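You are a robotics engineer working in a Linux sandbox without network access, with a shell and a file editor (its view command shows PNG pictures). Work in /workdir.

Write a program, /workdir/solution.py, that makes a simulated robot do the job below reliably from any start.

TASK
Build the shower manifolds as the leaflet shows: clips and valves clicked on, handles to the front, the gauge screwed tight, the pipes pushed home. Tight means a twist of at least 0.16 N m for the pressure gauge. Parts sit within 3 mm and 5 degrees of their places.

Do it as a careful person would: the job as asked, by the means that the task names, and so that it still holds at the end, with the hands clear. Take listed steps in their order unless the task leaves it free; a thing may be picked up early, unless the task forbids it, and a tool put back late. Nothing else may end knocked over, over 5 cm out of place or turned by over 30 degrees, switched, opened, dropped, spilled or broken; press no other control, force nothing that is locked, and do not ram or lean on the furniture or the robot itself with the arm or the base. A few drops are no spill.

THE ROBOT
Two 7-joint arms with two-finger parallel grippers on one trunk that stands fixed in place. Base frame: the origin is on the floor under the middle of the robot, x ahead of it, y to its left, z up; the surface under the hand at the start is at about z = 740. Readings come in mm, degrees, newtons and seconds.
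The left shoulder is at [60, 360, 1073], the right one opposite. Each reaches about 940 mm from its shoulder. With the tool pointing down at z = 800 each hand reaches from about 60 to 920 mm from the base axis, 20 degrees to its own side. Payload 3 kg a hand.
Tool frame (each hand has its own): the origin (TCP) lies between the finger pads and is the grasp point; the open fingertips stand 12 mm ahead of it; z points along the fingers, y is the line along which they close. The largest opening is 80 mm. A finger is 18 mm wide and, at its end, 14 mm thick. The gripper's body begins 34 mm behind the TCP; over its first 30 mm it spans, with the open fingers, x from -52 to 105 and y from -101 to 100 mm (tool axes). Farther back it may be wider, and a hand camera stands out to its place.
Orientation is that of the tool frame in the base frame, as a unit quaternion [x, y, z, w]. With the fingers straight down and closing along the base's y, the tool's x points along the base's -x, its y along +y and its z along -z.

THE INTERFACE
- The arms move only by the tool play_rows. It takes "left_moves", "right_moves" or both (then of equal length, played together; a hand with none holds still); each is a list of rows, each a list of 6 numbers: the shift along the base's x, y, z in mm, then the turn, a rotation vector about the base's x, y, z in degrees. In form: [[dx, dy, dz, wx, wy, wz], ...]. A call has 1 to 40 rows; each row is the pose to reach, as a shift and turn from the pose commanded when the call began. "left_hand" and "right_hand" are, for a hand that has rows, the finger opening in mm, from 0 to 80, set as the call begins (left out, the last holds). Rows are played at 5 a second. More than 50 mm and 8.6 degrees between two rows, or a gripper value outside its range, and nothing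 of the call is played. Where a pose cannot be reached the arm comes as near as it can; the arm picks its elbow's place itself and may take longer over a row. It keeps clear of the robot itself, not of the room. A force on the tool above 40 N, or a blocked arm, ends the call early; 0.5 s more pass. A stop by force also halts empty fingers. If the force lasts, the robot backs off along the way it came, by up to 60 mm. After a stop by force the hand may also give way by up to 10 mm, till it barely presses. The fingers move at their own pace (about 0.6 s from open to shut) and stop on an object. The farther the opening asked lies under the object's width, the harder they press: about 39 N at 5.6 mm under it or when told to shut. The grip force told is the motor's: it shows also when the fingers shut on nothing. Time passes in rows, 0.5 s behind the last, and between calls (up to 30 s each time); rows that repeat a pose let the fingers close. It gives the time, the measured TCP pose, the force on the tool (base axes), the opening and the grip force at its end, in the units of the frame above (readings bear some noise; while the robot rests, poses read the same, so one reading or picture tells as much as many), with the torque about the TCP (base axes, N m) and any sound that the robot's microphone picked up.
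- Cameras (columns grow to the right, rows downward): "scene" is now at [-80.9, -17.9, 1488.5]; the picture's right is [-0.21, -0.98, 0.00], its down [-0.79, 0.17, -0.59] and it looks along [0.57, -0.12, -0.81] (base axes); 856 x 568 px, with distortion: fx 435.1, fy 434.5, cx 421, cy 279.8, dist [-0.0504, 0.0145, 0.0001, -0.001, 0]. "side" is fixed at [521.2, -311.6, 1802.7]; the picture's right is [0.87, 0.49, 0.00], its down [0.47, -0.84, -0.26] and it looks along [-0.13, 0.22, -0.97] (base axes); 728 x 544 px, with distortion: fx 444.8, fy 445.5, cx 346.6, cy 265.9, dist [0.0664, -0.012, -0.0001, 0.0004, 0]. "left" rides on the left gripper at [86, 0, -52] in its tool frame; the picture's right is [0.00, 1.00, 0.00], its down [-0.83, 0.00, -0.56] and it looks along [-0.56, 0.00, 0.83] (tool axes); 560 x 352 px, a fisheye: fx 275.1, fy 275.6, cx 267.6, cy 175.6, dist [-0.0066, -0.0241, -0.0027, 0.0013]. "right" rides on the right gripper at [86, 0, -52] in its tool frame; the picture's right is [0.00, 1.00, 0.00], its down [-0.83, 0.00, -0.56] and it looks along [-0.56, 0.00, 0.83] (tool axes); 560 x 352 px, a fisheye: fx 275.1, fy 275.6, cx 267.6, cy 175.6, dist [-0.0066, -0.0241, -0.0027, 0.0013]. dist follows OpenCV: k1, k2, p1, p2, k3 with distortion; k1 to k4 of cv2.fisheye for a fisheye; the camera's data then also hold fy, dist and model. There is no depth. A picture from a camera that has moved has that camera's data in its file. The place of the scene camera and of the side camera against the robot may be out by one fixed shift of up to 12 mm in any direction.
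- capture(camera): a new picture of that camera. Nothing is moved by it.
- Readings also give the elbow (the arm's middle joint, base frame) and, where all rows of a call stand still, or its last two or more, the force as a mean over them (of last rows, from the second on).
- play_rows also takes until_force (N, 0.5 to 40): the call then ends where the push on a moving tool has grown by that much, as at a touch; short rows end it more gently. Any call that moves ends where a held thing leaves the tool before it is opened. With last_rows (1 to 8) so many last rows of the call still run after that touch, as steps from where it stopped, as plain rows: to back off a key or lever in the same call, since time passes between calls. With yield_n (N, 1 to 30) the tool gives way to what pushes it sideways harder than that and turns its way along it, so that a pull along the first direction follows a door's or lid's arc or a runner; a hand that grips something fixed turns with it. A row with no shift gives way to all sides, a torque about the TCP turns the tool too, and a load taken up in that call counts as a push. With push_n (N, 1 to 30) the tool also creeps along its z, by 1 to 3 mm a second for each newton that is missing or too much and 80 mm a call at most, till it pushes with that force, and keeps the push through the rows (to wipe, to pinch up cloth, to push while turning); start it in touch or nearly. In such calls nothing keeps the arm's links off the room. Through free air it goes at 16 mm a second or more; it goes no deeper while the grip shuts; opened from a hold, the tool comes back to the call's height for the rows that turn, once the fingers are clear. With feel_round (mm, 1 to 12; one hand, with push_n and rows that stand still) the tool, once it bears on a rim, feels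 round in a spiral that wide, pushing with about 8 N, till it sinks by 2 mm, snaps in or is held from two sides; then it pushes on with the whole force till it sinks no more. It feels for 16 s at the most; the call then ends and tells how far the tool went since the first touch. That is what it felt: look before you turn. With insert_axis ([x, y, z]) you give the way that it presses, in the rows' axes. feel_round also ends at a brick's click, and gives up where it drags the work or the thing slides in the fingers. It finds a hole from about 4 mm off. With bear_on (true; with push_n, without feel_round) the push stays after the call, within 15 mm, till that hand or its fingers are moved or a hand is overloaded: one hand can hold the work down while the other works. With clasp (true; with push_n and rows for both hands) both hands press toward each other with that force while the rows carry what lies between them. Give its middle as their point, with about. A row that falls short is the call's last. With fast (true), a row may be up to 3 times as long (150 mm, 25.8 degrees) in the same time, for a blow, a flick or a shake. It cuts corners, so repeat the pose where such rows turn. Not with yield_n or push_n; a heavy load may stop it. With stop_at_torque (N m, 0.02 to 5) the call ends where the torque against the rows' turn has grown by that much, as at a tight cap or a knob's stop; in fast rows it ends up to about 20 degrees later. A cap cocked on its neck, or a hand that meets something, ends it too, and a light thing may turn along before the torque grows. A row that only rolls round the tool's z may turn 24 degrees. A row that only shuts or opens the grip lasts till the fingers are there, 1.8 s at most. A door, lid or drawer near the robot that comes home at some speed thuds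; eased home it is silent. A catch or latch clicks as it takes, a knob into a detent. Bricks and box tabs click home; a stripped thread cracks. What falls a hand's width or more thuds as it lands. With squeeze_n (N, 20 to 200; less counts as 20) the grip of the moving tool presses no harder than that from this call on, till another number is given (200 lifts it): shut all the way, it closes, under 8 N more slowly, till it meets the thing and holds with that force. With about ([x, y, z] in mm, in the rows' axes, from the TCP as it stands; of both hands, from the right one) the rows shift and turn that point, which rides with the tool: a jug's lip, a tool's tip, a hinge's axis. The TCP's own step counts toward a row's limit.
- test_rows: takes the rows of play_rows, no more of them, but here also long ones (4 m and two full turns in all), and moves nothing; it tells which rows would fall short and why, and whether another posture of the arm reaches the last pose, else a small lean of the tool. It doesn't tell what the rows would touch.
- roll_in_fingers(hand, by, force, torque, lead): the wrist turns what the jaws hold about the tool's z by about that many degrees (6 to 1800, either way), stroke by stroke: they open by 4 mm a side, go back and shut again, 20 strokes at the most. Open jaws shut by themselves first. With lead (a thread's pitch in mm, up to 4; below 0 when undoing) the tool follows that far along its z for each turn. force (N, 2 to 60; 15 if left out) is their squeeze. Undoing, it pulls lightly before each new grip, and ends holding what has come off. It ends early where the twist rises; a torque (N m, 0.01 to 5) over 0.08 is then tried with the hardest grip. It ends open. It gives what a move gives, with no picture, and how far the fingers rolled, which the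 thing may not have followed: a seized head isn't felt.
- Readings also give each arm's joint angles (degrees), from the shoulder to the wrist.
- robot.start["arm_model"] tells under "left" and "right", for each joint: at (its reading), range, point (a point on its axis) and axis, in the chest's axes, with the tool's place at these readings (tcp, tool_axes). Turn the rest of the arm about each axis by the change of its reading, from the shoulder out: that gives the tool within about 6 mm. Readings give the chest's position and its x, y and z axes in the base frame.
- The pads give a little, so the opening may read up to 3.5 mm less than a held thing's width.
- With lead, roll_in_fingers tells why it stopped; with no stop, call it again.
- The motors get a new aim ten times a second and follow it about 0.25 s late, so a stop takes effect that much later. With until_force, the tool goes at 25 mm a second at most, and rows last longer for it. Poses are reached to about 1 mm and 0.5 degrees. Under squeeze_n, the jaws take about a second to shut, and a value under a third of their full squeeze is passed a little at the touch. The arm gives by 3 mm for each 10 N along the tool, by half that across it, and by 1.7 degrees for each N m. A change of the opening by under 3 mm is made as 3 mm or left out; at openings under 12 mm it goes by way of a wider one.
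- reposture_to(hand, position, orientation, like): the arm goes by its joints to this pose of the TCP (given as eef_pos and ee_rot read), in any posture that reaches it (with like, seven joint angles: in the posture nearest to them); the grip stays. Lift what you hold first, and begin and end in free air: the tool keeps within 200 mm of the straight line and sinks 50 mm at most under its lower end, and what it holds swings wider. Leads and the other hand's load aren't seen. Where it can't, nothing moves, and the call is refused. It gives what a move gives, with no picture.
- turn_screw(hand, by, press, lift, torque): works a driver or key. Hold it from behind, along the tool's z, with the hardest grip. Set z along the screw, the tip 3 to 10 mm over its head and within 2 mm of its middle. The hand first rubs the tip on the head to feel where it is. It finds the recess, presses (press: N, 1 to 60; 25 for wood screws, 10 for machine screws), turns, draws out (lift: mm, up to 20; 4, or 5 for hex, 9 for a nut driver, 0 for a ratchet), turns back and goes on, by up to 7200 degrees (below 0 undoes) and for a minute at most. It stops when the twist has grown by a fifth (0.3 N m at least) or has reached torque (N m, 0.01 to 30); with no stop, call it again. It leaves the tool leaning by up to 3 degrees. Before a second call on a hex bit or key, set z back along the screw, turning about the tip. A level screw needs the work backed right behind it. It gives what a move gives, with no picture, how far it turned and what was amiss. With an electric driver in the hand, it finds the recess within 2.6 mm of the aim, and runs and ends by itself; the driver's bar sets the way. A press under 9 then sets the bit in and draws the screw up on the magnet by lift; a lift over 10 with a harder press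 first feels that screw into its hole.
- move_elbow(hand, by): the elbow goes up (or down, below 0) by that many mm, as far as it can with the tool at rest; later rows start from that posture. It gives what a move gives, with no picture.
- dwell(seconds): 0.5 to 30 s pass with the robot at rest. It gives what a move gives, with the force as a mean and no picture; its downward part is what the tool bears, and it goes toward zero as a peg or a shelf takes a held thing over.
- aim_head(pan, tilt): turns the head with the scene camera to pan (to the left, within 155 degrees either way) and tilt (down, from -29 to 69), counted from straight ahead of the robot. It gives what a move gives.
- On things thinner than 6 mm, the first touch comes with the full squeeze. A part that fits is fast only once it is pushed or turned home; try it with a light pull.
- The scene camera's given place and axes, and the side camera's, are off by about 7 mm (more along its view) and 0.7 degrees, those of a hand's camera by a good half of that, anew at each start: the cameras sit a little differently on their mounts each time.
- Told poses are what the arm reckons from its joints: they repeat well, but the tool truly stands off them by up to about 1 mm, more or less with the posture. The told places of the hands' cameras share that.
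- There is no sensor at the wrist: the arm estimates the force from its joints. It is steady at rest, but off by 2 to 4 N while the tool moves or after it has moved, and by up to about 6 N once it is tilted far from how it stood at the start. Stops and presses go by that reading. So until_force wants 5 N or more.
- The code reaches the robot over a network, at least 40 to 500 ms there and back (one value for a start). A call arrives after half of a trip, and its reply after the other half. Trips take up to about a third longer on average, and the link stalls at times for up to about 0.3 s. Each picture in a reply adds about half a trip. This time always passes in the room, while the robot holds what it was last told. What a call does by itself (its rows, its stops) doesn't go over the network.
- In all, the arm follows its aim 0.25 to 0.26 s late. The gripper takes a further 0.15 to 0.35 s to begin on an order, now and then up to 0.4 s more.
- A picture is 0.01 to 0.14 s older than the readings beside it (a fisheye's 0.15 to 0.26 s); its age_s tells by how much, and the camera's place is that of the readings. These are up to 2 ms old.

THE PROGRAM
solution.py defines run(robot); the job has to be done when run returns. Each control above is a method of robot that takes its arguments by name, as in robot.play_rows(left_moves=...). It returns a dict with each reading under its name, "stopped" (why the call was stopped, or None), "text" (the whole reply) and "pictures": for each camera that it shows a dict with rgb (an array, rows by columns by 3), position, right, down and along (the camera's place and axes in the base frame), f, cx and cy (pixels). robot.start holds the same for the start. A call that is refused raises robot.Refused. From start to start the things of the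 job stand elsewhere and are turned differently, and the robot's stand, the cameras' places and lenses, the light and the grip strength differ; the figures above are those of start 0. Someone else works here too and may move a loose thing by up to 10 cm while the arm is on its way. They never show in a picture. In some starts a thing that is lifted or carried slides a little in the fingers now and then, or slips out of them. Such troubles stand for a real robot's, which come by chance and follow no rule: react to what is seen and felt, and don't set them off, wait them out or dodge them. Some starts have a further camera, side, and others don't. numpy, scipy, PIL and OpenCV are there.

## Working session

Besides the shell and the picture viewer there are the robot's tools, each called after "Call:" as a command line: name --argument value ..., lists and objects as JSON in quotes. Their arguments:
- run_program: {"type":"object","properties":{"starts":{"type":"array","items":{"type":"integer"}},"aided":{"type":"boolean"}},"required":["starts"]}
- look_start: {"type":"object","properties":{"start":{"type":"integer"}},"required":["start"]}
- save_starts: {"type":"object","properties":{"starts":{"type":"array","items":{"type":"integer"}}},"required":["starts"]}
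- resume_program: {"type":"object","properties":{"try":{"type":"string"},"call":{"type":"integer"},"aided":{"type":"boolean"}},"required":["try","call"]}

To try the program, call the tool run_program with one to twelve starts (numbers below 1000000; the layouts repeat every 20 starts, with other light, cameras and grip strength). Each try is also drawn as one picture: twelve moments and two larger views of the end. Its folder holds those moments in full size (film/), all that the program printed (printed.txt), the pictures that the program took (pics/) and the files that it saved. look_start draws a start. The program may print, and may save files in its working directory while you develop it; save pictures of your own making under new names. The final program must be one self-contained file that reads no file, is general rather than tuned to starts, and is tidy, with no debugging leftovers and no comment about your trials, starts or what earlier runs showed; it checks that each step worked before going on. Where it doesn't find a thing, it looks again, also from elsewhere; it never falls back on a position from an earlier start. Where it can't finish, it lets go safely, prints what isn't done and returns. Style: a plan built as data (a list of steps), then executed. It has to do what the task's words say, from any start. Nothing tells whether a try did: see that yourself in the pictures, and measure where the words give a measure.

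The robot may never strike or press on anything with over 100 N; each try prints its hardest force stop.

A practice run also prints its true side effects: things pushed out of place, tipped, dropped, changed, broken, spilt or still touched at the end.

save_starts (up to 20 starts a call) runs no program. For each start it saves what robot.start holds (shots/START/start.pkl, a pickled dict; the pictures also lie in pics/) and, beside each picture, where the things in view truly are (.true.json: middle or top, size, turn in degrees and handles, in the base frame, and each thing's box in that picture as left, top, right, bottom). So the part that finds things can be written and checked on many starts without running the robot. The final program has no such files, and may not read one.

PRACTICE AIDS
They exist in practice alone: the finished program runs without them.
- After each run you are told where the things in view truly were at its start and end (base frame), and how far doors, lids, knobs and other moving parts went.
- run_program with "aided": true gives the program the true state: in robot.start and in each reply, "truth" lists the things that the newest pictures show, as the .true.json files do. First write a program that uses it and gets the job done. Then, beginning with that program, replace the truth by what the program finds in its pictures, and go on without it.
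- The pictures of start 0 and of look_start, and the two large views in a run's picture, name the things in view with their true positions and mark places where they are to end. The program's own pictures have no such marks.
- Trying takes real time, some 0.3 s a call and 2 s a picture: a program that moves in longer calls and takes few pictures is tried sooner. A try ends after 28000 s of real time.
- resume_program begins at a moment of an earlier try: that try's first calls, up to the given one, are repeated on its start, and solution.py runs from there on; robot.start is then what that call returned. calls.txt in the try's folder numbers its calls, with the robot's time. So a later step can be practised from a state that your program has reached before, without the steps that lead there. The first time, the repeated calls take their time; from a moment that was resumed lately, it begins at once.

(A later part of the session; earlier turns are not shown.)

```bash
cd /workdir && cat src/k_mount.py
```

```text
# ---------------------------------------------------------------- mounting

# How a part goes on: the height over its seat under which it is surely in, the push that sends it home, whether it clicks.
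Joint = namedtuple("Joint", "entered push clicks")
JOINTS = {"manifold": Joint(20, 0, False), "clip": Joint(10.8, 22, True), "gauge": Joint(8.7, 0, False),
          "valve": Joint(17.8, 26, True), "pipe": Joint(11, 15, False)}
STIFFNESS = 1.6
THREAD_PITCH = 1.5
TIGHT = 0.35
CHECK_VIEWS = ((200, 0, 10), (200, 70, 10))
FINAL_VIEWS = ((280, 0, 5), (280, 60, 5), (280, -45, 5))


def find_seat(bench, step, views, others):
    """The step's seat as the views show the thing that carries it, and the share of that thing's borders that show."""
    base = bench.mounted.get(step.base)
    solids = base.solids if base else placed(PLATE, bench.plate)
    rest_of_them = [s for part in bench.parts(base) for s in part.solids] + (placed(PLATE[2:], bench.plate) if base else [])
    seat = bench.seat(step)

    def moved(x):
        return seat.nudged(vec(*x[:3], 0, 0, x[3]))

    def model(x):
        return [(view.pose, placed(solids, moved(x) @ seat.inv())) for view in views]

    x, share, _ = fit(model, (1.5, 1.5, 0.3, 0.15), views, rest_of_them + others, spans=(9, 5, 3, 2))
    log("  base", round(share, 2), _, x)  #DEV
    return moved(x), share


def line_up(crew, arm, step, guise):
    """Brings the held part over its seat. Gives the tool's pose at which it is home.

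    Where the grip is in doubt, it is looked at again from higher up, with the part clear of the seat behind it.
    """
    bench, part = crew.bench, arm.part
    for _ in range(3):
        crew.travel(arm, (bench.seat(step) @ guise @ arm.grip.inv()).shifted(33 * EZ))
        view = arm.look()
        grip, share = find_grip(arm, view, bench.solids())
        if share < 0.7 or has_slid(grip, arm.grip):
            arm.move(arm.goal.shifted(45 * EZ))
            second, shown = find_grip(arm, arm.look(), bench.solids())
            grip = second if shown > share - 0.1 else grip
        arm.grip, before = grip, arm.grip
        seat, share = find_seat(bench, step, [view], placed(part.shape, view.tool @ arm.grip))
        tool = seat @ guise @ arm.grip.inv()
        if share < 0.3:
            raise Lost(f"the seat of the {step.name} is not as it was", seat.t)
        if tool.R[2, 2] > -0.8 or Space(bench, bench.obstacles()).room(outfit(tool, arm.opening + 6), ENOUGH) < 0:
            raise Trouble(f"the {part} has slid too far in the fingers")
        if not has_slid(grip, before):
            break
    return tool


def enter(arm, tool, joint):
    """Lowers the held part into its mouth, feeling for it where it meets the rim. Tells whether it went in.

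    A pipe is first given firm pushes, for the chamfer to lead it in: feeling round may turn the valve under it.
    """
    def is_in():
        return arm.pose.t[2] - tool.t[2] < joint.entered

    touched = arm.move(tool.shifted(27 * EZ), tool.shifted(-9 * EZ), step=3, until_force=7)
    log("  touch", round(arm.pose.t[2] - tool.t[2], 1))  #DEV
    if not touched or arm.pose.t[2] < tool.t[2] - 5:
        return False
    for _ in range(2):
        if arm.part.kind == "pipe" and not is_in():
            arm.move(tool.shifted(-9 * EZ), step=2, until_force=joint.push + 2)
            log("  firmer", round(arm.pose.t[2] - tool.t[2], 1))  #DEV
    if is_in():
        return True
    clicks = arm.clicks
    arm.move(push_n=11, feel_round=3, insert_axis=[0, 0, -1], rest=3)
    if arm.clicks > clicks:
        return True
    went_in, aside = is_in(), (arm.pose.t - tool.t) * vec(1, 1, 0)
    log("  felt", arm.pose.t - tool.t)  #DEV
    arm.move(arm.goal.shifted(10 / STIFFNESS * EZ), step=3)
    arm.aim = arm.reading
    if went_in:
        arm.move(Pose((*(tool.t + aside / 2)[:2], arm.pose.t[2]), tool.R))
    return went_in


def push(arm, force, travel):
    """Pushes straight down with the force; what is pushed may go down by that travel."""
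    arm.move(arm.goal.shifted(-(travel + force / STIFFNESS + 5) * EZ), step=2, until_force=force, rest=0)


def screw_tight(arm):
    """Turns the held part down its thread until a fresh grip meets the full twist at once."""
    arm.part = None
    for _ in range(6):
        arm.read(arm.robot.roll_in_fingers(hand=arm.side, by=1800, force=15, torque=TIGHT, lead=THREAD_PITCH))
        arm.aim = arm.reading
        note_move(arm, "roll")  #DEV
        if "twist" in (arm.reply["stopped"] or "") and abs(arm.reply["fingers rolled"]) < 60:
            return True
    return False


def stance_on(crew, part, holds):
    """The best way for a hand to get at a mounted part in one of the holds, or None."""
    stances = Planner(crew, part).best([Stance(arm, part.pose, hold) for arm in crew.arms.values() for hold in holds])
    return stances[0][1] if stances else None


def pressing_holds(part):
    return from_above((0, 0, POINTS[part.kind][:, 2].max() + 12), 0, range(0, 360, 30))


def press_on(crew, part):
    """Presses a part home with the shut fingertips. Gives the arm that did it."""
    stance = stance_on(crew, part, pressing_holds(part))
    if stance is None:
        raise Trouble(f"no hand can press on the {part}")
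    arm, tool = stance.arm, part.pose @ stance.hold.tool
    crew.travel(arm, tool.shifted(25 * EZ), opening=0)
    arm.move(tool.shifted(-9 * EZ), step=3, until_force=7)
    push(arm, JOINTS[part.kind].push + 4, 6)
    arm.withdraw(45 * EZ)
    return arm


def reclick(crew):
    """Where a clip was heard to pop, presses the clips again, the nearest first, until it has clicked."""
    clips = [part for part in crew.bench.mounted.values() if part.kind == "clip"]
    for arm in crew.arms.values():
        for clip in sorted(clips, key=lambda part: np.linalg.norm(part.middle - arm.pose.t)):
            if arm.pops > 0 and stance_on(crew, clip, pressing_holds(clip)):
                before = sum(each.clicks for each in crew.arms.values())
                press_on(crew, clip)
                arm.pops -= sum(each.clicks for each in crew.arms.values()) - before
        if arm.pops > 0:
            print("not sure: something popped, and no clip has clicked again")
        arm.pops = 0


def adjust(crew, part, pose):
    """Grips a mounted part and slides or turns it to the pose. Gives the arm that did it, or None if there is no room."""
    holds = from_above((-140, 0, 14), 21.8, (0, 180)) if part.kind == "manifold" else MOUNTING_HOLDS[part.kind]
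    stance = stance_on(crew, part, holds)
    if stance is None:
        return None
    arm, _, hold = stance
    tool = part.pose @ hold.tool
    crew.travel(arm, hover(part, tool), opening=hold.opening)
    arm.look()
    close_in(arm, part, hover(part, tool), tool)
    arm.take(part, hold)
    arm.move(pose @ hold.tool, step=1, swing=1.5, rest=2, until_force=18)
    arm.release()
    arm.withdraw(hover(part, tool).t - tool.t)
    part.pose = pose
    return arm


def take_off_pipe(crew, part):
    """Makes room about a mounted part: the nearest pipe is put by, and its step is to be done again."""
    pipes = [other for other in crew.bench.mounted.values() if other.kind == "pipe"]
    pipe = min(pipes, key=lambda other: np.linalg.norm(other.middle - part.middle), default=None)
    way = pipe and Planner(crew, pipe).aside()
    if not way:
        raise Trouble(f"no hand can set the {part} right")
    if pick(crew, pipe, way.start):
        set_down(crew, way.end)


def measure(crew, part, views):
    """How a mounted part sits: its pose against its seat, and the share of its borders that show."""
    bench = crew.bench
    seat, _ = find_seat(bench, part.step, views, [])
    spin = 0 if part.kind in FREE_TURNING else 4
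    pose, share = locate(part, views, bench.solids(part), shift=2.5, lift=4, lean=1.5, spin=spin, reach=9)
    off = min((seat.inv() @ pose @ guise for guise in GUISES[part.kind]), key=lambda p: p.gap(Pose())[1])
    log("  sits", part.step.name, round(share, 2), off.t, rotvec(off.R))  #DEV
    return off, share


def fault(part, off, slack=1.0):
    """What is wrong with a part that sits like this, or None."""
    sideways, yaw = np.hypot(*off.t[:2]), 0 if part.kind in FREE_TURNING else abs(heading(off.R[:, 0]))
    if sideways > 6 or off.t[2] > JOINTS[part.kind].entered or angle(off.R[:, 2], EZ) > (2.5 if part.kind == "manifold" else 7):
        return "off"
    if off.t[2] > 3 and part.kind != "manifold":
        return "high"
    if (part.kind == "manifold" and abs(off.t[0]) > 1.7 * slack) or (part.kind == "valve" and yaw > 2.7 * slack):
        return "askew"
    return None


def confirm(crew, part, views, home=True):
    """Checks in the views that the part sits in its place, and mends what it can."""
    bench, step = crew.bench, part.step
    for _ in range(6):
        off, share = measure(crew, part, views)
        if share < 0.5 or fault(part, off):
            views = crew.look_round(crew.nearest(part.middle), part.middle, CHECK_VIEWS) or views
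            off, share = measure(crew, part, views)
        wrong, seat = fault(part, off), bench.seat(step)
        if share < 0.35 or wrong == "off" or (wrong and part.kind == "gauge"):
            crew.forget(part)
            raise Lost(f"the {step.name} does not sit in its place", seat.t)
        part.pose = seat @ level((off.t[0] * (part.kind == "manifold"), 0, 0), heading(off.R[:, 0]) * (part.kind == "valve"))
        if wrong == "high" or not home:
            views, home = [press_on(crew, part).look()], True
        elif wrong and (arm := adjust(crew, part, seat)):
            views = [arm.look()]
        elif fault(part, off, slack=1.45):
            take_off_pipe(crew, part)
        else:
            return
    print(f"not sure: the {step.name} could not be set quite right")


def mount(crew, step):
    """Fetches a part, puts it on its seat and checks it."""
    bench, joint = crew.bench, JOINTS[step.sort[0]]
    if step.name in bench.mounted:
        part = bench.mounted[step.name]
        return confirm(crew, part, crew.look_round(crew.nearest(part.middle), part.middle, CHECK_VIEWS), not joint.clicks)
    arm, pose, _ = fetch(crew, step)
    part, clicks, guise = arm.part, arm.clicks, bench.seat(step).inv() @ pose
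    for _ in range(3):
        tool = line_up(crew, arm, step, guise)
        if enter(arm, tool, joint):
            break
        arm.withdraw((tool.t[2] + 33 - arm.pose.t[2]) * EZ)
        base = bench.mounted.get(step.base)
        if part.kind == "pipe" and fault(base, measure(crew, base, [arm.look()])[0]) == "askew":
            crew.done.discard(step.base)
            raise Trouble(f"the {step.base} has turned")
    else:
        raise Trouble(f"the {part} does not go onto its seat")
    sank_freely = arm.pose.t[2] - tool.t[2] < 4
    if joint.push:
        push(arm, joint.push, arm.pose.t[2] - tool.t[2])
        log("  pushed", round(arm.pose.t[2] - tool.t[2], 1), arm.clicks - clicks)  #DEV
    if part.kind == "valve" and sank_freely and arm.clicks == clicks:
        arm.withdraw(40 * EZ)
        arm.grip, arm.hold = arm.grip @ END_FOR_END, Hold(END_FOR_END @ arm.hold.tool, arm.hold.width)
        raise Trouble(f"the {part} is upside down")
    tight = part.kind != "gauge" or screw_tight(arm)
    arm.release()
    arm.withdraw(45 * EZ)
    if not tight:
        raise Lost("the gauge does not come tight", tool.t)
    part.pose, part.step, bench.mounted[step.name] = bench.seat(step), step, part
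    confirm(crew, part, [arm.look()], arm.clicks > clicks or not joint.clicks)


def inspect(crew, _step):
    """Looks the whole work over once more."""
    bench = crew.bench
    views = crew.look_round(crew.nearest(bench.plate.t), bench.plate((0, 0, 60)), FINAL_VIEWS)
    for part in (part for part in list(bench.mounted.values()) if part.step):
        off, share = measure(crew, part, views)
        if share < 0.35 or fault(part, off):
            confirm(crew, part, views)


def recover(crew, trouble):
    """Empties the hands and finds the parts again after a trouble."""
    if crew.sought:
        crew.failed.append(crew.sought)
    for arm in crew.arms.values():
        if arm.part:
            put_away(crew, arm)
    if isinstance(trouble, Lost):
        take_stock(crew, trouble.where)


def clear_hands(crew, _step):
    for arm in crew.arms.values():
        if arm.part:
            put_away(crew, arm)
    for arm in crew.arms.values():
        crew.park(arm)
```

```bash
cd /workdir && cat src/z_plan.py && grep -n -iE "pop|click|not sure|step|drop|trouble" runs/043_start518/log.txt | cut -c1-200 | head -80
```

```text
# ---------------------------------------------------------------- the plan

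class Step:
    """One thing to do; for a part to mount also its sort, the step that it sits on (None: the plate) and its seat there."""

    def __init__(self, action, name, sort=None, base=None, seat=None):
        self.action, self.name, self.sort, self.base, self.seat = action, name, sort, base, seat


ROWS = {"red": "hot", "blue": "cold"}
PORTS = [("red", 1), ("red", 2), ("blue", 1), ("blue", 2), ("blue", 3)]

PLAN = [
    Step(survey, "survey"),
    *[Step(mount, f"{row} manifold", ("manifold", colour), None, level((ROW_X[colour], 0, SEAT_Z), -90))
      for colour, row in ROWS.items()],
    *[Step(mount, f"{row} {end} clip", ("clip", "white"), None, Pose((ROW_X[colour], y, SEAT_Z + 0.8)))
      for end, y in zip(("left", "right"), CRADLE_Y) for colour, row in reversed(ROWS.items())],
    Step(mount, "gauge", ("gauge", "black"), "hot manifold", Pose((PITCH, 0, PORT_Z + 1.1))),
    *[Step(mount, f"{colour} valve {n}", ("valve", colour), f"{ROWS[colour]} manifold", level(((n - 2) * PITCH, 0, PORT_Z), 90))
      for colour, n in PORTS],
    Step(inspect, "check before the pipes"),
    *[Step(mount, f"{colour} pipe {n}", ("pipe", colour), f"{colour} valve {n}", Pose((0, 0, 42.5))) for colour, n in PORTS],
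    Step(inspect, "final check"),
    Step(clear_hands, "clearing the hands"),
]
ATTEMPTS = 8


def run(robot):
    crew, failures, trouble = Crew(robot), Counter(), None
    crew = dev_start(robot)  #DEV

    def remaining():
        return [step for step in PLAN if step.name not in crew.done]

    while remaining() and max(failures.values(), default=0) < ATTEMPTS:
        step = remaining()[0]
        try:
            if trouble is None:
                dev_step(crew, step)  #DEV
                step.action(crew, step)
                reclick(crew)
                crew.done.add(step.name)
            elif step.action is not survey:
                recover(crew, trouble)
            trouble = None
        except (Trouble, robot.Refused) as error:
            print(f"{step.name}: {error}")
            log("!! TROUBLE", step.name, error)  #DEV
            failures[step.name] += 1
            trouble = error
    if remaining():
        print("not done:", ", ".join(step.name for step in remaining()))
        try:
            if crew.bench:
                clear_hands(crew, None)
        except (Trouble, robot.Refused) as error:
            print(f"the hands are not clear: {error}")
114:!! TROUBLE cold manifold a clip is not where it was
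249:  DROP clip [402.5  29.2 851. ]
251:!! TROUBLE hot right clip the clip slipped out of the fingers
267:  [305.4] L at [444.6  38.2 802.8] ypr [  -0.2    0.3 -155.8] err [-0.4  0.7 -1.3] F [ 2.1  1.9 -0.8] T [0.14, -0.41, 0.15] op 15.4 g 32.9 q [  53   22  -11  136   11   23 -123]   ['heard: pop']
342:  DROP gauge [ 385.6 -476.2  848.9]
344:!! TROUBLE gauge the gauge slipped out of the fingers
388:  DROP red valve [ 384.8 -401.1  871. ]
390:!! TROUBLE red valve 1 the red valve slipped out of the fingers
677:  DROP blue pipe [ 420.6 -166.1  956.9]
679:!! TROUBLE blue pipe 2 the blue pipe slipped out of the fingers
```

```bash
cd /workdir && cat src/d_arm.py src/f_bench.py
```

```text
# ---------------------------------------------------------------- the arms

class Trouble(Exception):
    """A step went wrong in a way that another attempt may mend."""


class Lost(Trouble):
    """A part is not where it should be."""

    def __init__(self, message, where):
        super().__init__(message)
        self.where = where


class Kinematics:
    """The arm's joints, to tell which poses it reaches and in what posture."""

    def __init__(self, start, side):
        model = start["arm_model"][side]
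        chest = Pose(start["chest position"], np.array(start["chest axes"]).T)
        self.at, self.range = np.array(model["at"]), np.array(model["range"])
        self.range[2] = (-28, 28)
        self.points, self.axes = chest(model["point"]), unit(np.array(model["axis"]) @ chest.R.T)
        self.tool = chest @ Pose(model["tcp"], Rotation.from_matrix(np.array(model["tool_axes"]).T).as_matrix())
        self.shoulder = self.points[0]
        tool, points, _ = self.forward(vec(0, 0, 0, 168, 0, 90, 0))
        wrist = tool.inv()(points[5])
        self.folded, self.wrist = np.linalg.norm(points[5] - self.shoulder), (np.hypot(*wrist[:2]), -wrist[2])

    def forward(self, q):
        """The tool's pose, and each joint's point and axis."""
        chain, points, axes = Pose(), [], []
        for point, axis, change in zip(self.points, self.axes, q - self.at):
            points.append(chain(point))
            axes.append(chain.R @ axis)
            R = turn(axis * change)
            chain = chain @ Pose(point - R @ point, R)
        return chain @ self.tool, np.array(points), np.array(axes)

    def eased(self, pose):
        """The pose, leaning as far as it takes to keep the wrist from coming nearer to the shoulder than the elbow folds."""
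        out = unit((pose.t - self.shoulder) * vec(1, 1, 0))
        for lean in range(40):
            R = turn(lean * np.cross(EZ, out)) @ pose.R
            z = R[:, 2]
            wrist = pose.t - self.wrist[0] * unit(out - (out @ z) * z) - self.wrist[1] * z
            if np.linalg.norm(wrist - self.shoulder) >= self.folded or z[2] > -0.5:
                break
        return Pose(pose.t, R)

    def solve(self, pose, margin=4.0):
        """Joint angles with the elbow up and away from all limits, or None."""
        lo, hi = self.range[:, 0] + margin, self.range[:, 1] - margin
        wrist = pose((0, 0, -200)) - self.shoulder
        q = vec(heading(wrist) * self.axes[0][2], 5, 0, 115, 0, 60, 0)
        tool, _, axes = self.forward(q)
        twist = wrap(heading(pose.R[:, 1]) - heading(tool.R[:, 1])) * axes[6][2]
        q[6] = wrap(twist - self.range[6].mean()) + self.range[6].mean()
        for _ in range(40):
            q = np.clip(q, lo, hi)
            tool, points, axes = self.forward(q)
            miss = np.concatenate([pose.t - tool.t, 4 * rotvec(pose.R @ tool.R.T)])
            if np.linalg.norm(miss) < 1:
                return q
            J = np.vstack([np.radians(np.cross(axes, tool.t - points).T), 4 * axes.T])
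            freedom = vec(1, 1, 0.15, 1, 1, 1, 1)
            for _ in range(2):
                step = freedom * (J.T @ np.linalg.solve((J * freedom) @ J.T + 0.02 * np.eye(6), miss))
                freedom[((q <= lo) & (step < 0)) | ((q >= hi) & (step > 0))] = 1e-4
            q = q + step * min(1.0, 20 / np.abs(step).max())
        return None


class Arm:
    """One arm. Poses are those of the tool as its own camera places it among the things."""

    def __init__(self, robot, side):
        self.robot, self.side = robot, side
        self.kin = Kinematics(robot.start, side)
        self.outward = 1.0 if side == "left" else -1.0
        self.mount, self.shift, self.bias = Pose(), np.zeros(3), np.zeros(3)
        self.part, self.hold, self.grip, self.doubt = None, None, None, 1.0
        self.looks, self.clicks, self.pops = 0, 0, 0
        self.read(robot.start)
        self.aim = self.reading

    def read(self, reply):
        def get(name):
            return np.array(reply[f"{self.side}_{name}"], float)

        self.reading = Pose(get("eef_pos"), Rotation.from_quat(get("ee_rot")).as_matrix())
        self.force, self.torque = get("force"), get("wrist_torque")  #DEV
        self.joints, self.opening, self.reply = get("joint angles"), float(get("opening")), reply
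        self.listen(reply)
        if self.part and self.opening < self.hold.narrowest:
            part, self.part, self.aim = self.part, None, self.reading
            note_move(self, "SLIP")  #DEV
            raise Lost(f"the {part} slipped out of the fingers", self.pose.t)

    def listen(self, reply):
        sounds = " ".join(line for line in reply["text"].splitlines() if line.startswith("heard"))
        self.clicks += "snap" in sounds or "click" in sounds
        self.pops += "pop" in sounds

    @property
    def pose(self):
        return self.reading.shifted(self.bias)

    @property
    def goal(self):
        return self.aim.shifted(self.bias)

    def path(self, poses, step, swing):
        """Poses at small steps on straight lines through the poses; a roll goes the way that the wrist allows."""
        def divided(start, d, w):
            n = int(np.ceil(max(np.linalg.norm(d) / step, np.linalg.norm(w) / swing, 1) - 1e-3))
            return [start.nudged(np.concatenate([d, w]) * i / n) for i in range(1, n + 1)]

        steps = poses[:1]
        for last, target in zip(poses, poses[1:]):
            w = rotvec(target.R @ last.R.T)
            joints = self.kin.solve(self.kin.eased(target)) if np.linalg.norm(w) > 100 else None
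            if joints is not None:
                roll = (w @ last.R[:, 2]) * (self.kin.forward(self.joints)[2][6] @ self.reading.R[:, 2])
                if abs(self.joints[6] + roll - joints[6]) > 200:
                    w = w - 360 * unit(w)
            for pose in map(self.kin.eased, divided(last, target.t - last.t, w)):
                steps += divided(steps[-1], pose.t - steps[-1].t, rotvec(pose.R @ steps[-1].R.T))
        return steps[1:]

    def rows(self, poses):
        """Rows for poses, with the turn carried on smoothly past half a circle."""
        rows, before = [], np.zeros(3)
        for p in poses:
            w = rotvec(p.R @ self.goal.R.T)
            before = min((w, w - 360 * unit(w)), key=lambda c: np.linalg.norm(c - before))
            rows.append([round(float(c), 3) for c in (*(p.t - self.goal.t), *before)])
        return rows

    def move(self, *targets, step=40.0, swing=8.0, rest=1, opening=None, **options):
        """Goes through the targets in straight lines. Returns why it stopped early, or None."""
        poses = self.path([self.goal, *(targets or [self.goal])], step, swing)
        poses += poses[-1:] * rest
        if opening is not None:
            options[f"{self.side}_hand"] = float(np.clip(opening, 0, 80))
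        while poses:
            batch, poses = poses[:40], poses[40:]
            self.read(self.robot.play_rows(**{f"{self.side}_moves": self.rows(batch)}, **options))
            self.aim = batch[-1].shifted(-self.bias)
            note_move(self, options)  #DEV
            off, turned = self.reading.gap(self.aim)
            if self.reply["stopped"] or {"push_n", "yield_n"} & set(options) or off > 3 or turned > 2.5:
                self.aim = self.reading
                return self.reply["stopped"] or (None if {"push_n", "yield_n"} & set(options) else "short")
        return None

    def withdraw(self, shift):
        """Moves away by the shift, also where a push was still on."""
        target = self.pose.shifted(shift)
        if self.move(target, step=20) and self.pose.gap(target)[0] > 6:
            self.move(target, step=20)

    def take(self, part, hold, doubt=1.0):
        """Shuts the fingers on the part; doubt scales how far it may sit from where the hold has it."""
        if self.move(opening=0, rest=0):
            self.move(opening=0, rest=0)
        if not hold.narrowest < self.opening < hold.width + 3:
            self.move(opening=hold.opening, rest=0)
            raise Lost(f"the fingers missed the {part}", self.pose.t)
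        self.part, self.hold, self.grip, self.doubt = part, hold, hold.tool.inv(), doubt

    def release(self):
        self.part = None
        self.move(opening=self.hold.opening, rest=0)

    def can_follow(self, *targets):
        rows = self.rows(self.path([self.goal, *targets], 120, 25))
        if len(rows) > 40:
            return False
        reply = self.robot.test_rows(**{f"{self.side}_moves": rows})
        if "short" in reply["text"]: log("  test", self.side, reply["text"][:400])  #DEV
        return "short" not in reply["text"]

    def sweep(self, pose):
        """The poses that the tool passes when all joints turn evenly toward this one."""
        joints = self.kin.solve(pose)
        return [] if joints is None else [self.kin.forward(q)[0] for q in np.linspace(self.joints, joints, 30)[2:]]

    def reposture(self, pose):
        """Goes to the pose by the joints, if it can into the posture with the elbow up."""
        joints, target = self.kin.solve(pose), pose.shifted(-self.bias)
        orientation = Rotation.from_matrix(target.R).as_quat().tolist()
        for posture in ([] if joints is None else [{"like": joints.tolist()}]) + [{}]:
            try:
                self.read(self.robot.reposture_to(hand=self.side, position=target.t.tolist(), orientation=orientation, **posture))
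            except self.robot.Refused:
                log("  reposture refused", posture)  #DEV
                continue
            self.aim = self.reading
            note_move(self, {"reposture": posture})  #DEV
            return
        raise Trouble(f"the {self.side} arm cannot change its posture")

    def look(self):
        """A picture from this hand's camera, taken while the tool is free."""
        reply = self.robot.capture(camera=self.side)
        self.listen(reply)
        self.truth = reply.get("truth")  #DEV
        picture = dict(reply["pictures"][self.side])
        picture["position"] = np.asarray(picture["position"]) + self.shift
        view = View(picture, self.mount)
        view.tool = view.told @ CAMERA.inv()
        view.blockers = placed(hand_solids(self.opening, 1.5)[:5], view.tool)
        self.looks += 1
        self.bias += (view.tool.t - self.reading.t - self.bias) / min(self.looks, 8)
        note_view(self, view)  #DEV
        self.aim = view.tool.shifted(-self.bias)
        return view

    def at_ease(self, pose):
        """The pose, moved toward or away from the shoulder to where the wrist can turn freely."""
        out = (pose.t - self.kin.shoulder) * vec(1, 1, 0)
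        return pose.shifted(unit(out) * np.clip(np.linalg.norm(out), 430, 620) - out)

    def viewpoint(self, spot, distance, yaw, tilt):
        """The tool pose at which the camera looks at the spot; tilt 34 looks straight down."""
        R = turn(yaw * EZ) @ turn(tilt * EY) @ DOWN
        return Pose(spot - R @ CAMERA((0, 0, distance)), R)


# ---------------------------------------------------------------- the table and what is on it

STOCK = {"left": {("manifold", "red"): 1, ("manifold", "blue"): 1, ("clip", "white"): 4},
         "right": {("gauge", "black"): 1, ("valve", "red"): 2, ("valve", "blue"): 3,
                   ("pipe", "red"): 2, ("pipe", "blue"): 3}}
PEGS = [(x, y) for x in (-110, -30, 45, 120) for y in (75, 0, -75) if x < 100 or y >= 0]
FITTING_POINTS = {"left": surface_points([box("wood", (x - 5, x + 5), (-30, 105), (0, RAIL)) for x in (-56, 84)], 3.0),
                  "right": surface_points([rod("wood", 5.5, (0, 13), 2, (x, y, 0)) for x, y in PEGS], 3.0)}


def rim(half, margin, step=12.0):
    """Points round a rectangle about the origin that is wider by the margin."""
    a, b = vec(*half) + margin
    return ([(x, s * b, 0) for x in np.arange(-a, a, step) for s in (-1, 1)]
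            + [(s * a, y, 0) for y in np.arange(-b, b, step) for s in (-1, 1)])


def best_place(grid, z, yaws, score):
    """The level pose at which score(turned pose), a map over the grid, is highest, and that score."""
    maps = np.array([score(level((0, 0, z), yaw)) for yaw in yaws])
    k, i, j = np.unravel_index(np.argmax(maps), maps.shape)
    return level((*grid.xy[i, j], z), yaws[k]), float(maps[k, i, j])


def spot_plate(views, centre, half, z):
    """The plate's rough pose from its red and blue patches."""
    grid = Grid(views, centre, half, 3.0)
    inside, outside = rim((30, 20), -4) + rim((30, 20), -12), rim((30, 20), 5)

    def score(pose):
        maps = [grid.match(colour, pose(vec(x, 145, 0) + inside)) - grid.match(colour, pose(vec(x, 145, 0) + outside))
                for colour, x in ROW_X.items()]
        return np.minimum(*maps) + 0.2 * np.maximum(*maps)

    return best_place(grid, z, np.arange(-20, 21, 2), score)


def spot_tray(views, near, z):
    """A tray's pose from its four edges."""
    grid = Grid(views, near, TRAY + 130)
    ends = lattice((-TRAY[0], TRAY[0]), range(-105, 106, 10), [0])
    sides = lattice(range(-155, 156, 10), (-TRAY[1], TRAY[1]), [0])
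    return best_place(grid, z, range(-10, 11), lambda pose: np.sqrt(grid.match(0, pose(ends)) * grid.match(90, pose(sides))))


def cloth_points(views, centre, half, floor):
    """Points that fill the room which cloth takes up in all the views."""
    grid = Grid(views, centre, half, 6.0)
    for view in views:
        mask = np.nan_to_num(colour_map(view, "cloth")) > 0.5
        mask = ndimage.binary_fill_holes(ndimage.binary_closing(ndimage.binary_opening(mask), iterations=6))
        view.maps["heap"] = np.where(view.maps["hidden"], np.nan, mask).astype(np.float32)
    points = []
    for z in np.arange(floor + 15, floor + 170, 6):
        seen = grid.seen("heap", z)
        full = ((seen > 0.5).sum(0) >= 2) & ~(seen <= 0.5).any(0)
        points += [(x, y, z) for x, y in grid.xy[ndimage.binary_opening(full)]]
    return np.array(points).reshape(-1, 3)


class Bench:
    """What is known of the things on the table."""

    def __init__(self, plate):
        self.plate, self.trays, self.clutter = plate, {}, np.zeros((0, 3))
        self.loose, self.mounted = [], {}

    @property
    def table(self):
        return self.plate.t[2] - BOARD

    def parts(self, *without):
        return [p for p in self.loose + list(self.mounted.values()) if p not in without]

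    def missing(self):
        """How many parts of each sort are not accounted for."""
        return Counter(STOCK["left"]) + Counter(STOCK["right"]) - Counter(p.sort for p in self.parts())

    def seat(self, step):
        return (self.mounted[step.base].pose if step.base else self.plate) @ step.seat

    def boards(self):
        return [(self.plate, vec(110, 170))] + [(pose, TRAY) for pose in self.trays.values()]

    def floor(self, points):
        """The height of the table, the plate or a tray under each point."""
        z = np.full(np.shape(points)[:-1], self.table)
        for pose, half in self.boards():
            z = np.where((np.abs(pose.inv()(points)[..., :2]) < half).all(-1), pose.t[2], z)
        return z

    def solids(self, *without):
        """All that may hide a part from a camera."""
        return placed(PLATE[2:], self.plate) + [s for p in self.parts(*without) for s in p.solids]

    def obstacles(self, *without):
        """Points on all that a hand must keep clear of."""
        points = [self.clutter, self.plate(PLATE_POINTS)]
        points += [pose(FITTING_POINTS[side]) for side, pose in self.trays.items()]
        points += [pose(rim(half, 0, 4.0)) for pose, half in self.boards()]
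        return np.vstack(points + [p.points for p in self.parts(*without)])

    def keep_out_behind(self, pose, depth, ys):
        """Keeps the hands off the leaflet, which leans back behind the work."""
        self.clutter = np.vstack([self.clutter, pose([(depth + 0.4 * z, y, z) for y in np.arange(*ys, 9)
                                                      for z in range(0, 300, 9)])])
```

```bash
cd /workdir && sed -n 225,335p runs/043_start518/log.txt | cut -c1-210; cat runs/043_start518/printed.txt | head -30
```

```text
  loose 0.99 [ 0.6 -0.1  0.  -0.   0.  -0.   0.2  1.7]
  loose 0.99 [ 0.6 -0.1  0.  -0.   0.  -0.   0.2  1.7]
  loose 0.99 [ 0.7 -0.1  0.4 -0.  -0.  -0.   0.2  1.2]
  base 0.89 305 [-0.   0.3 -0.  -0. ]
  [255.2] R at [ 396.4 -151.6  791.8] ypr [ 0.3 -0.1 89.7] err [ 0.2  0.3 10. ] F [-2.   0.5  0.1] T [-0.19, -0.23, 0.11] op 50.2 g 31.3 q [  2  15  23 155 -27  13 -38] {'until_force': 7} stopped in row 12 (rig
  touch 1.0
  [256.8] R at [ 396.  -151.6  790.8] ypr [ 0.1  0.  89.6] err [-0.4  0.  18.8] F [-3.7  2.1 -0.8] T [-0.33, -0.27, 0.19] op 50.2 g 31.9 q [  3  15  23 154 -27  13 -38] {'until_force': 22} stopped in row 4 (rig
  pushed 0.0 1
  [258.2] R at [ 396.2 -152.5  790.8] ypr [ 0.1  0.  89.6] err [ 0.2 -0.9  0. ] F [-1.2  0.8 -1.2] T [-0.14, -0.05, 0.04] op 64.1 g 0.0 q [  3  15  23 155 -27  13 -38] {'right_hand': 64.0}  
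  [259.9] R at [ 396.6 -152.7  835.9] ypr [ 0.1  0.  89.6] err [ 0.4 -0.2  0.1] F [-2.4  0.8 -2. ] T [-0.15, -0.28, 0.1] op 64.1 g 0.0 q [ -6   6  36 157 -10  19 -51]   
  [259.9] R picture p043 off [ 0.4 -0.5  0. ] bias [ 1.  -0.8 -1.1]
  base 0.91 301 [-0.1  0.1 -0.   0. ]
  sits cold right clip 1.0 [ 0.   0.  -0.3] [-0.7 -0.3 -0.5]
== checkpoint 8 call 164 picture 43 real 398 cpu 26
## hot right clip
  way mount clip 36 left left [317.5 177.  769.8] [ 506.2 -152.9  761. ] None
  [265.0] R at [ 429.6 -531.6  990.5] ypr [ 0.  -0.1 -0.1] err [-0.4 -0.6  0.2] F [-1.5  3.  -2.5] T [-0.4, -0.1, 0.1] op 64.1 g 0.1 q [-42 -19  17 151   8  48 -30]   
  [269.6] L at [316.5 177.  810. ] ypr [  9.4   9.7 -89. ] err [-1.  -0.1  0.2] F [-1.3 -0.4  0.5] T [0.13, -0.15, 0.1] op 64.4 g 0.0 q [ 50   2 -14 165 -25  22 -30] {'left_hand': 64.0}  
  [269.6] L picture p044 off [-0.8 -0.1  0.2] bias [ 1.8  0.1 -0.7]
  pick clip 0.9 [ 0.7 -0.2 -0.2] [ 0.1 -0.  -0.1] hold [ 0.  0. 28.] [ 121.  -121.    12.7] 12
  [272.6] L at [318.4 176.9 779.6] ypr [  9.4   9.7 -89. ] err [ 0.2 -0.  -0. ] F [-0.6  1.6  3. ] T [-0.21, -0.05, 0.28] op 64.4 g 0.1 q [ 50  10 -15 163 -27  16 -27] {'until_force': 9}  
  [274.5] L at [318.4 176.9 779.6] ypr [  9.4   9.7 -89. ] err [ 0.2 -0.  -0. ] F [-0.6  1.7  3.1] T [-0.23, -0.06, 0.27] op 50.5 g 33.1 q [ 50  10 -15 163 -27  16 -27] {'left_hand': 0.0}  
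  [276.1] L at [318.4 177.1 811.1] ypr [  9.4   9.7 -89. ] err [ 0.2  0.2 -0.5] F [-0.3  0.4  1.2] T [0.09, -0.21, 0.25] op 50.5 g 33.5 q [ 49   2 -14 165 -25  22 -30]   
  [278.9] L at [402.5  29.2 851. ] ypr [  9.6   9.4 -89.5] err [ 0.2 -0.2 -1. ] F [-1.3 -0.1  2.4] T [0.03, -0.25, 0.15] op 50.5 g 32.9 q [ 58  14 -11 136  -9  39 -36]   
  DROP clip [402.5  29.2 851. ]
  [282.2] L at [402.6  29.4 851.7] ypr [  9.6   9.4 -89.3] err [0. 0. 0.] F [-1.2  0.9  1.4] T [0.1, -0.25, 0.1] op 0.0 g 24.0 q [ 57  14 -11 136  -9  39 -36] SLIP  
!! TROUBLE hot right clip the clip slipped out of the fingers
  [286.5] L at [366.3  29.8 970.4] ypr [ 0.1 11.8  0.3] err [0.1 0.4 0.3] F [-1.8  0.5  1.6] T [-0.13, -0.25, 0.13] op 80.0 g 0.0 q [ 53  -4  -8 138   9  55  39] {'left_hand': 80.0}  
  [286.5] L picture p045 off [ 0.  -0.1  0.2] bias [ 1.8 -0.  -0.8]
  [289.6] L at [401.7  30.6 973. ] ypr [  8.6  21.1 -44.6] err [-0.1  0.4 -0.3] F [0.8 0.5 1. ] T [-0.01, -0.03, 0.18] op 80.0 g 0.0 q [ 52   7  -8 122   0  73  -2] {'left_hand': 80.0}  
  [289.6] L picture p046 off [-0.3  0.4 -0.1] bias [ 1.8 -0.  -0.7]
  [292.7] L at [402.9  68.5 959.6] ypr [  7.8   7.8 -89.7] err [ 0.3 -0.1  0. ] F [-2.   0.3  1.9] T [0.0, -0.33, 0.12] op 80.0 g 0.0 q [ 50  -4  -7 140 -10  51 -40] {'left_hand': 80.0}  
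  [292.7] L picture p047 off [ 0.4 -0.4  0.3] bias [ 1.8 -0.1 -0.7]
  found clip [437.3  34.2 772.2] [-1.  0.  0.] 0.89
== checkpoint 9 call 185 picture 47 real 433 cpu 28
## hot right clip
  way ASIDE clip 29 left left [437.3  34.2 772.2] [451.5 173.  778.2] None
  [298.6] L at [444.7  37.7 823.8] ypr [   0.2   -0.  -157.2] err [ 0.   0.4 -0.3] F [-1.  -0.2  2.1] T [0.07, -0.1, 0.11] op 29.0 g 0.0 q [  53   19  -11  137    8   25 -123] {'left_hand': 28.4}  
  [298.6] L picture p048 off [ 0.8  0.2 -0.1] bias [ 1.9 -0.1 -0.7]
  pick clip 0.62 [ 0.4 -0.  -0.1] [0.2 0.1 1.9] hold [ 0.  0. 26.] [127.7  -0.  126.9] 5
  [302.4] L at [444.1  37.4 772. ] ypr [  -0.5    0.2 -155.8] err [-0.9 -0.1 -0.1] F [-1.4  1.3  2.6] T [0.07, -0.2, 0.27] op 29.0 g 0.1 q [  51   27   -9  135   14   19 -126] {'until_force': 9}  
  [303.8] L at [444.1  37.4 772. ] ypr [  -0.5    0.2 -155.8] err [-0.9 -0.1 -0.1] F [-1.2  1.3  2.6] T [0.08, -0.19, 0.26] op 15.4 g 33.3 q [  51   27   -9  135   14   19 -126] {'left_hand': 0.0}  
  [305.4] L at [444.6  38.2 802.8] ypr [  -0.2    0.3 -155.8] err [-0.4  0.7 -1.3] F [ 2.1  1.9 -0.8] T [0.14, -0.41, 0.15] op 15.4 g 32.9 q [  53   22  -11  136   11   23 -123]   ['heard: pop']
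  [310.3] L at [428.7 185.7 810.2] ypr [ -0.1  -0.3 -30.2] err [-0.3 -0.3 -0. ] F [-2.7  2.1  3.3] T [-0.12, -0.29, 0.05] op 15.4 g 32.5 q [ 64  14 -33 154  27  16 -24]   
  [310.3] L picture p049 off [-0.9 -0.4 -0.3] bias [ 1.8 -0.1 -0.7]
  grip 0.6 [0.8 0.1 0.7 0.  0.2 0.  0.3 0. ]
  loose 0.62 [ 0.1 -0.1  0.  -0.  -0.  -0.  -0.7  1.5]
  loose 0.78 [ 0.2 -0.1  0.   0.  -9.8 -0.   0.   4.8]
  loose 1.0 [ 6.3 -0.2 -1.5 -0.   3.9 -0.  -0.  -4.1]
  [314.4] L at [435.2 183.2 778.3] ypr [ -1.   -4.3 -29.9] err [ 0.3  0.3 10.2] F [-0.6  0.9  3.2] T [-0.12, -0.04, 0.08] op 15.4 g 32.7 q [ 51  20 -16 151  44   7 -38] {'until_force': 6} stopped in row 11 (lef
  [315.8] L at [435.2 183.2 778.2] ypr [ -1.   -4.3 -29.9] err [ 0.   0.  -0.1] F [-0.8  1.   2.6] T [-0.11, -0.03, 0.08] op 28.4 g 0.2 q [ 51  20 -16 151  44   7 -38] {'left_hand': 28.4}  
  [317.4] L at [434.7 183.5 822.8] ypr [ -1.   -4.3 -29.9] err [-0.5  0.3 -0.4] F [-0.8 -0.8  0.2] T [0.16, -0.13, 0.14] op 28.4 g 0.0 q [ 63  11 -32 155  27  12 -24]   
  way mount clip 150 left right [436.  182.  778.2] [ 506.2 -152.9  761. ] [470.   12.7 857.6]
  [323.7] L at [448.7 173.9 831.7] ypr [ -0.2  -0.2 150.1] err [-0.2 -0.6  0.1] F [-1.2  0.5  1.1] T [0.04, -0.18, 0.25] op 28.4 g 0.1 q [  34    9   -7  151    3   20 -186] {'left_hand': 28.4}  
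  [323.7] L picture p050 off [ 0.4 -0.7  0.1] bias [ 1.9 -0.1 -0.7]
  pick clip 0.6 [ 5.8 -3.4 -0. ] [-0.2  0.   0.1] hold [-23.4   0.    3. ] [-0. 90. -0.] 15
  [326.6] L at [453.6 171.9 801.4] ypr [ -0.2   0.5 150.2] err [-1.2  0.6 -0.3] F [-1.2  0.5  2.6] T [-0.03, -0.14, 0.1] op 28.4 g 0.1 q [  34   15   -7  149    8   16 -190] {'until_force': 9}  
  [328.2] L at [453.6 171.9 801.5] ypr [ -0.2   0.5 150.2] err [-1.2  0.6 -0.2] F [-1.2  0.5  2.6] T [-0.03, -0.13, 0.1] op 15.1 g 32.7 q [  34   15   -7  149    8   16 -190] {'left_hand': 0.0}  
  [329.8] L at [453.7 172.2 832.9] ypr [ -0.2   0.5 150.2] err [-1.1  0.9 -0.8] F [-1.5 -0.5  0.8] T [0.18, -0.15, 0.15] op 15.1 g 33.2 q [  35   10   -9  150    5   20 -188]   
  [334.7] L at [468.7  27.4 875.7] ypr [-35.  -35.1 -85.3] err [-1.3  0.2 -0.6] F [-2.3 -0.6  1. ] T [0.0, -0.35, 0.34] op 15.1 g 32.8 q [  36   14   -2  137   89   36 -136]   
  [334.7] L picture p051 off [-1.1  0.6 -0.7] bias [ 1.9 -0.1 -0.7]
  grip 0.71 [-0.1  0.   0.6  0.  -0.1 -0.1 -0.3  0. ]
  loose 0.65 [ 0.1 -0.  -0.1  0.   0.2  0.  -0.   2.6]
  loose 0.65 [-0.2  0.   0.2  0.  -0.1 -0.  -0.3  0.4]
  loose 0.77 [-1.4  0.   1.4 -0.   0.1 -0.1 -0.2 -0. ]
  [340.2] R at [468.2 -39.1 908.2] ypr [45.   0.2 -0.6] err [-0.4 -0.3  0.1] F [-0.7  1.8 -0.2] T [-0.27, -0.27, 0.36] op 64.1 g 0.1 q [ -1  10  34 140  81  32 -39] {'right_hand': 64.0}  
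  [340.2] R picture p052 off [-0.9 -0.2  0.1] bias [ 0.9 -0.7 -1.1]
  meet 0.94 [1.5 1.2 0.7] [ 4.1 -0.1 -0.8]
  [343.5] R at [468.2  -8.2 875.8] ypr [44.9 -3.6 -2.7] err [0.2 0.1 0.1] F [-1.7 -0.1 -1.9] T [0.01, -0.42, 0.07] op 64.1 g 0.1 q [  0  18  39 135  93  21 -50] {'until_force': 9}  
  [345.4] R at [468.2  -8.2 875.9] ypr [44.9 -3.6 -2.7] err [0.2 0.1 0.2] F [-1.7 -0.2 -2.2] T [0.02, -0.43, 0.06] op 50.5 g 32.7 q [  0  18  39 135  93  21 -50] {'right_hand': 0.0}  
  [346.8] L at [468.8  27.6 875.7] ypr [-35.  -35.1 -85.3] err [-0.1 -0.2  0.1] F [-2.  -0.2  1.9] T [0.03, -0.22, 0.26] op 28.1 g 0.0 q [  36   14   -2  137   89   36 -136] {'left_hand': 28.4}  
  [348.4] L at [469.1  70.3 919. ] ypr [-34.8 -35.4 -85. ] err [0.1 0.4 0.8] F [-0.7 -0.3  2.3] T [0.11, -0.24, 0.19] op 28.1 g 0.0 q [  33    4   -5  142   80   39 -130]   
  [352.7] L at [429.7 409.3 990.8] ypr [ 0.2 -0.2  0.2] err [-0.3  0.3  0.4] F [-1.9  1.1  3.3] T [-0.12, -0.26, 0.04] op 28.1 g 0.0 q [-17 -25  10 157   5  48 -12]   
  [357.0] R at [ 506.6 -152.9  821.7] ypr [ 0.5  0.  90.2] err [ 0.4 -0.  -0.3] F [-0.4 -0.3 -1. ] T [-0.06, 0.0, 0.13] op 50.5 g 33.4 q [  8  18  16 138 -11  24 -58]   
  [357.0] R picture p053 off [ 0.7 -0.3 -0.4] bias [ 1.  -0.8 -1.1]
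  grip 0.97 [-0.6 -0.   0.2 -0.   3.8 -0.   0.2  0. ]
  loose 0.97 [-0.6 -0.   0.  -0.   3.8 -0.   0.2  0.2]
  loose 0.98 [-0.7 -0.   0.  -0.1  4.4  0.   0.1  0.3]
  loose 0.98 [-0.7 -0.   0.1 -0.1  4.4  0.   0.1  0.3]
  base 0.9 280 [ 0.1 -0.2  0.1 -0. ]
  [361.0] R at [ 506.6 -152.9  790.8] ypr [ 2.9 -2.9 89.6] err [ 0.2  0.8 10.5] F [-0.8  1.2 -1.8] T [-0.13, -0.08, 0.2] op 50.5 g 33.3 q [  6  24  16 139  -9  17 -60] {'until_force': 7} stopped in row 13 (righ
  touch 1.5
  [362.9] R at [ 505.9 -152.9  789.6] ypr [ 3.1 -3.4 89.7] err [-0.7  0.  19. ] F [-1.8 -0.3 -2.2] T [0.06, -0.02, 0.29] op 50.5 g 33.2 q [  6  24  16 139  -9  17 -60] {'until_force': 22} stopped in row 5 (righ
  pushed 0.3 1
  [364.3] R at [ 506.2 -153.7  789.8] ypr [ 2.8 -3.2 89.8] err [ 0.3 -0.8  0.2] F [-0.3  2.2 -3.1] T [-0.26, 0.06, 0.22] op 64.4 g 0.1 q [  6  24  16 139 -10  17 -60] {'right_hand': 64.0}  
  [365.9] R at [ 506.1 -154.1  835.3] ypr [ 2.8 -3.2 89.8] err [-0.1 -0.4  0.5] F [-0.1  1.5 -3.8] T [-0.13, -0.06, 0.09] op 64.4 g 0.0 q [  3  16  20 140  -5  23 -63]   
  [365.9] R picture p054 off [ 0.2 -0.4  0.5] bias [ 1.  -0.8 -1.1]
  base 0.92 251 [ 0.1 -0.   0.1 -0. ]
  sits hot right clip 1.0 [ 0.   0.4 -0.2] [-0.1 -0.2  0. ]
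  [371.3] R at [ 429.8 -531.5  989.8] ypr [ 0.   0.  -0.1] err [-0.2 -0.5 -0.5] F [ 0.   0.2 -0.9] T [-0.13, 0.1, 0.18] op 64.4 g 0.2 q [-29 -18   5 151   2  47 -26]   
  [375.6] L at [395.7  30.7 827.9] ypr [  0.1   0.  -29.5] err [-0.5 -0.3 -0.1] F [-1.5  0.8  0.3] T [-0.02, -0.28, 0.09] op 0.0 g 24.3 q [  9  17  32 142 -23  24  31] {'left_hand': 0.0}  
  [378.1] L at [396.3  31.  811.4] ypr [  0.    0.  -29.5] err [ 0.1  0.  17.4] F [-2.1  0.2  3.3] T [0.13, -0.27, 0.18] op 0.0 g 24.6 q [ 11  20  29 142 -26  23  34] {'until_force': 7} stopped in row 8 (left h
  [379.7] L at [396.7  31.  811.4] ypr [ -0.2   0.  -29.7] err [ 0.4  0.  27.2] F [-2.   2.8  5.8] T [-0.23, -0.11, 0.19] op 0.0 g 24.9 q [ 11  20  29 142 -26  22  33] {'until_force': 26} stopped in row 5 (left
  [381.3] L at [396.8  31.1 856. ] ypr [ -0.1  -0.1 -29.7] err [ 0.1  0.1 -0.4] F [-1.8  0.6  2.7] T [0.14, -0.17, 0.11] op 0.0 g 0.0 q [  6  12  36 143 -16  28  26]   ['stops so far: 1, the hardest at 40 N']
  [384.5] L at [506.3  30.6 827.5] ypr [  0.   -0.1 -89.8] err [ 0.1 -0.4 -0.2] F [0.1 1.6 1.6] T [-0.13, 0.04, 0.16] op 0.0 g 0.1 q [ -1  30  36 125 -32  34 -32] {'left_hand': 0.0}  ['stops so far: 1, the hard
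  [387.4] L at [506.2  31.6 803.2] ypr [  0.   -0.1 -89.8] err [0.  0.6 9.5] F [-1.   0.1  1.1] T [0.04, -0.24, 0.16] op 0.0 g 0.0 q [  1  33  33 124 -34  32 -30] {'until_force': 7} stopped in row 10 (left hand
  [389.4] L at [506.2  31.4 803.2] ypr [ -0.1  -0.1 -89.8] err [ 0.  -0.2 27.2] F [-1.2 -1.   3.9] T [0.3, -0.07, 0.19] op 0.0 g 0.3 q [  1  33  33 124 -34  32 -30] {'until_force': 26} stopped in row 6 (left ha
  [391.0] L at [506.6  30.3 847.7] ypr [ -0.1  -0.3 -89.8] err [ 0.4 -1.1 -0.5] F [-1.5  1.6  0.7] T [0.0, -0.2, 0.02] op 0.0 g 0.0 q [ -3  27  38 126 -29  36 -34]   ['stops so far: 1, the hardest at 40 N']
  [393.8] L at [ 396.3 -153.5  827. ] ypr [  0.1   0.1 -90.2] err [ 0.  -0.5 -1. ] F [ 0.8 -0.4  2.6] T [0.17, 0.04, 0.06] op 0.0 g 0.1 q [ 23  38  36 112 -33  41 -12] {'left_hand': 0.0}  ['stops so far: 1, the
  [396.7] L at [ 396.8 -153.5  803. ] ypr [  0.1   0.1 -90.2] err [ 0.5 -0.5  9. ] F [-1.9  0.5  1.8] T [0.15, -0.39, 0.31] op 0.0 g 0.1 q [ 24  41  34 111 -35  39 -11] {'until_force': 7} stopped in row 10 (lef
  [398.8] L at [ 396.6 -153.6  803. ] ypr [ -0.    0.1 -90.2] err [-0.2 -0.1 27.2] F [-0.7  0.7  3.9] T [0.03, -0.1, 0.14] op 0.0 g 0.0 q [ 24  41  34 111 -35  39 -11] {'until_force': 26} stopped in row 7 (left
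  [400.4] L at [ 396.3 -153.5  847.4] ypr [  0.1   0.1 -90.2] err [-0.3  0.1 -0.6] F [-2.   0.7  1.2] T [0.02, -0.36, 0.09] op 0.0 g 0.0 q [ 22  36  37 112 -31  43 -13]   ['stops so far: 1, the hardest at 40 N'
  [405.6] L at [429.9 409.  990.7] ypr [ 0.  -0.2  0. ] err [-0.1 -0.   0.3] F [ 0.1 -1.5  0.9] T [0.25, -0.14, 0.27] op 0.0 g 0.1 q [-25 -26  18 157  11  48 -16]   ['stops so far: 1, the hardest at 40 N']
  [410.3] R at [ 505.4 -152.5  827. ] ypr [ 0.1  0.5 89.8] err [-0.9  0.4 -0.7] F [-1.   1.2 -1.6] T [-0.31, -0.07, 0.11] op 0.0 g 24.8 q [  6  18  17 138 -12  25 -56] {'right_hand': 0.0}  ['stops so far: 1, th
  [413.2] R at [ 506.1 -152.3  802.9] ypr [ 0.1  0.5 89.8] err [-0.2  0.6  9.2] F [-0.9  2.9 -1. ] T [-0.46, -0.14, 0.26] op 0.0 g 25.3 q [  8  22  15 138 -15  22 -54] {'until_force': 7} stopped in row 11 (righ
  [415.4] R at [ 505.8 -152.3  802.8] ypr [ 0.   0.3 89.9] err [-0.3  0.  27.1] F [-1.7  1.9 -1.1] T [-0.16, -0.15, 0.3] op 0.0 g 24.5 q [  8  22  15 138 -15  22 -54] {'until_force': 26} stopped in row 7 (right
  [416.9] R at [ 506.1 -152.5  847.8] ypr [ 0.   0.3 89.9] err [ 0.3 -0.2  0. ] F [-1.4  1.  -3.1] T [-0.15, -0.09, -0.04] op 0.0 g 24.6 q [  5  15  19 139 -10  28 -57]   ['stops so far: 1, the hardest at 40 N'
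== checkpoint 10 call 247 picture 54 real 601 cpu 31
## gauge
  way mount gauge 8 right right [ 385.2 -475.9  782.7] [ 506.2 -116.6  789.3] None
  [420.9] R at [ 385.3 -476.1  824. ] ypr [-0.1 -0.3 30. ] err [ 0.1 -0.3 -0.6] F [-2.1  2.2 -2.4] T [-0.33, -0.12, 0.18] op 62.6 g 0.0 q [-19   1   0 166   0  13 -50] {'right_hand': 63.0}  ['stops so far: 1, t
cold manifold: a clip is not where it was
hot right clip: the clip slipped out of the fingers
not sure: something popped, and no clip has clicked again
gauge: the gauge slipped out of the fingers
red valve 1: the red valve slipped out of the fingers
blue pipe 2: the blue pipe slipped out of the fingers
```

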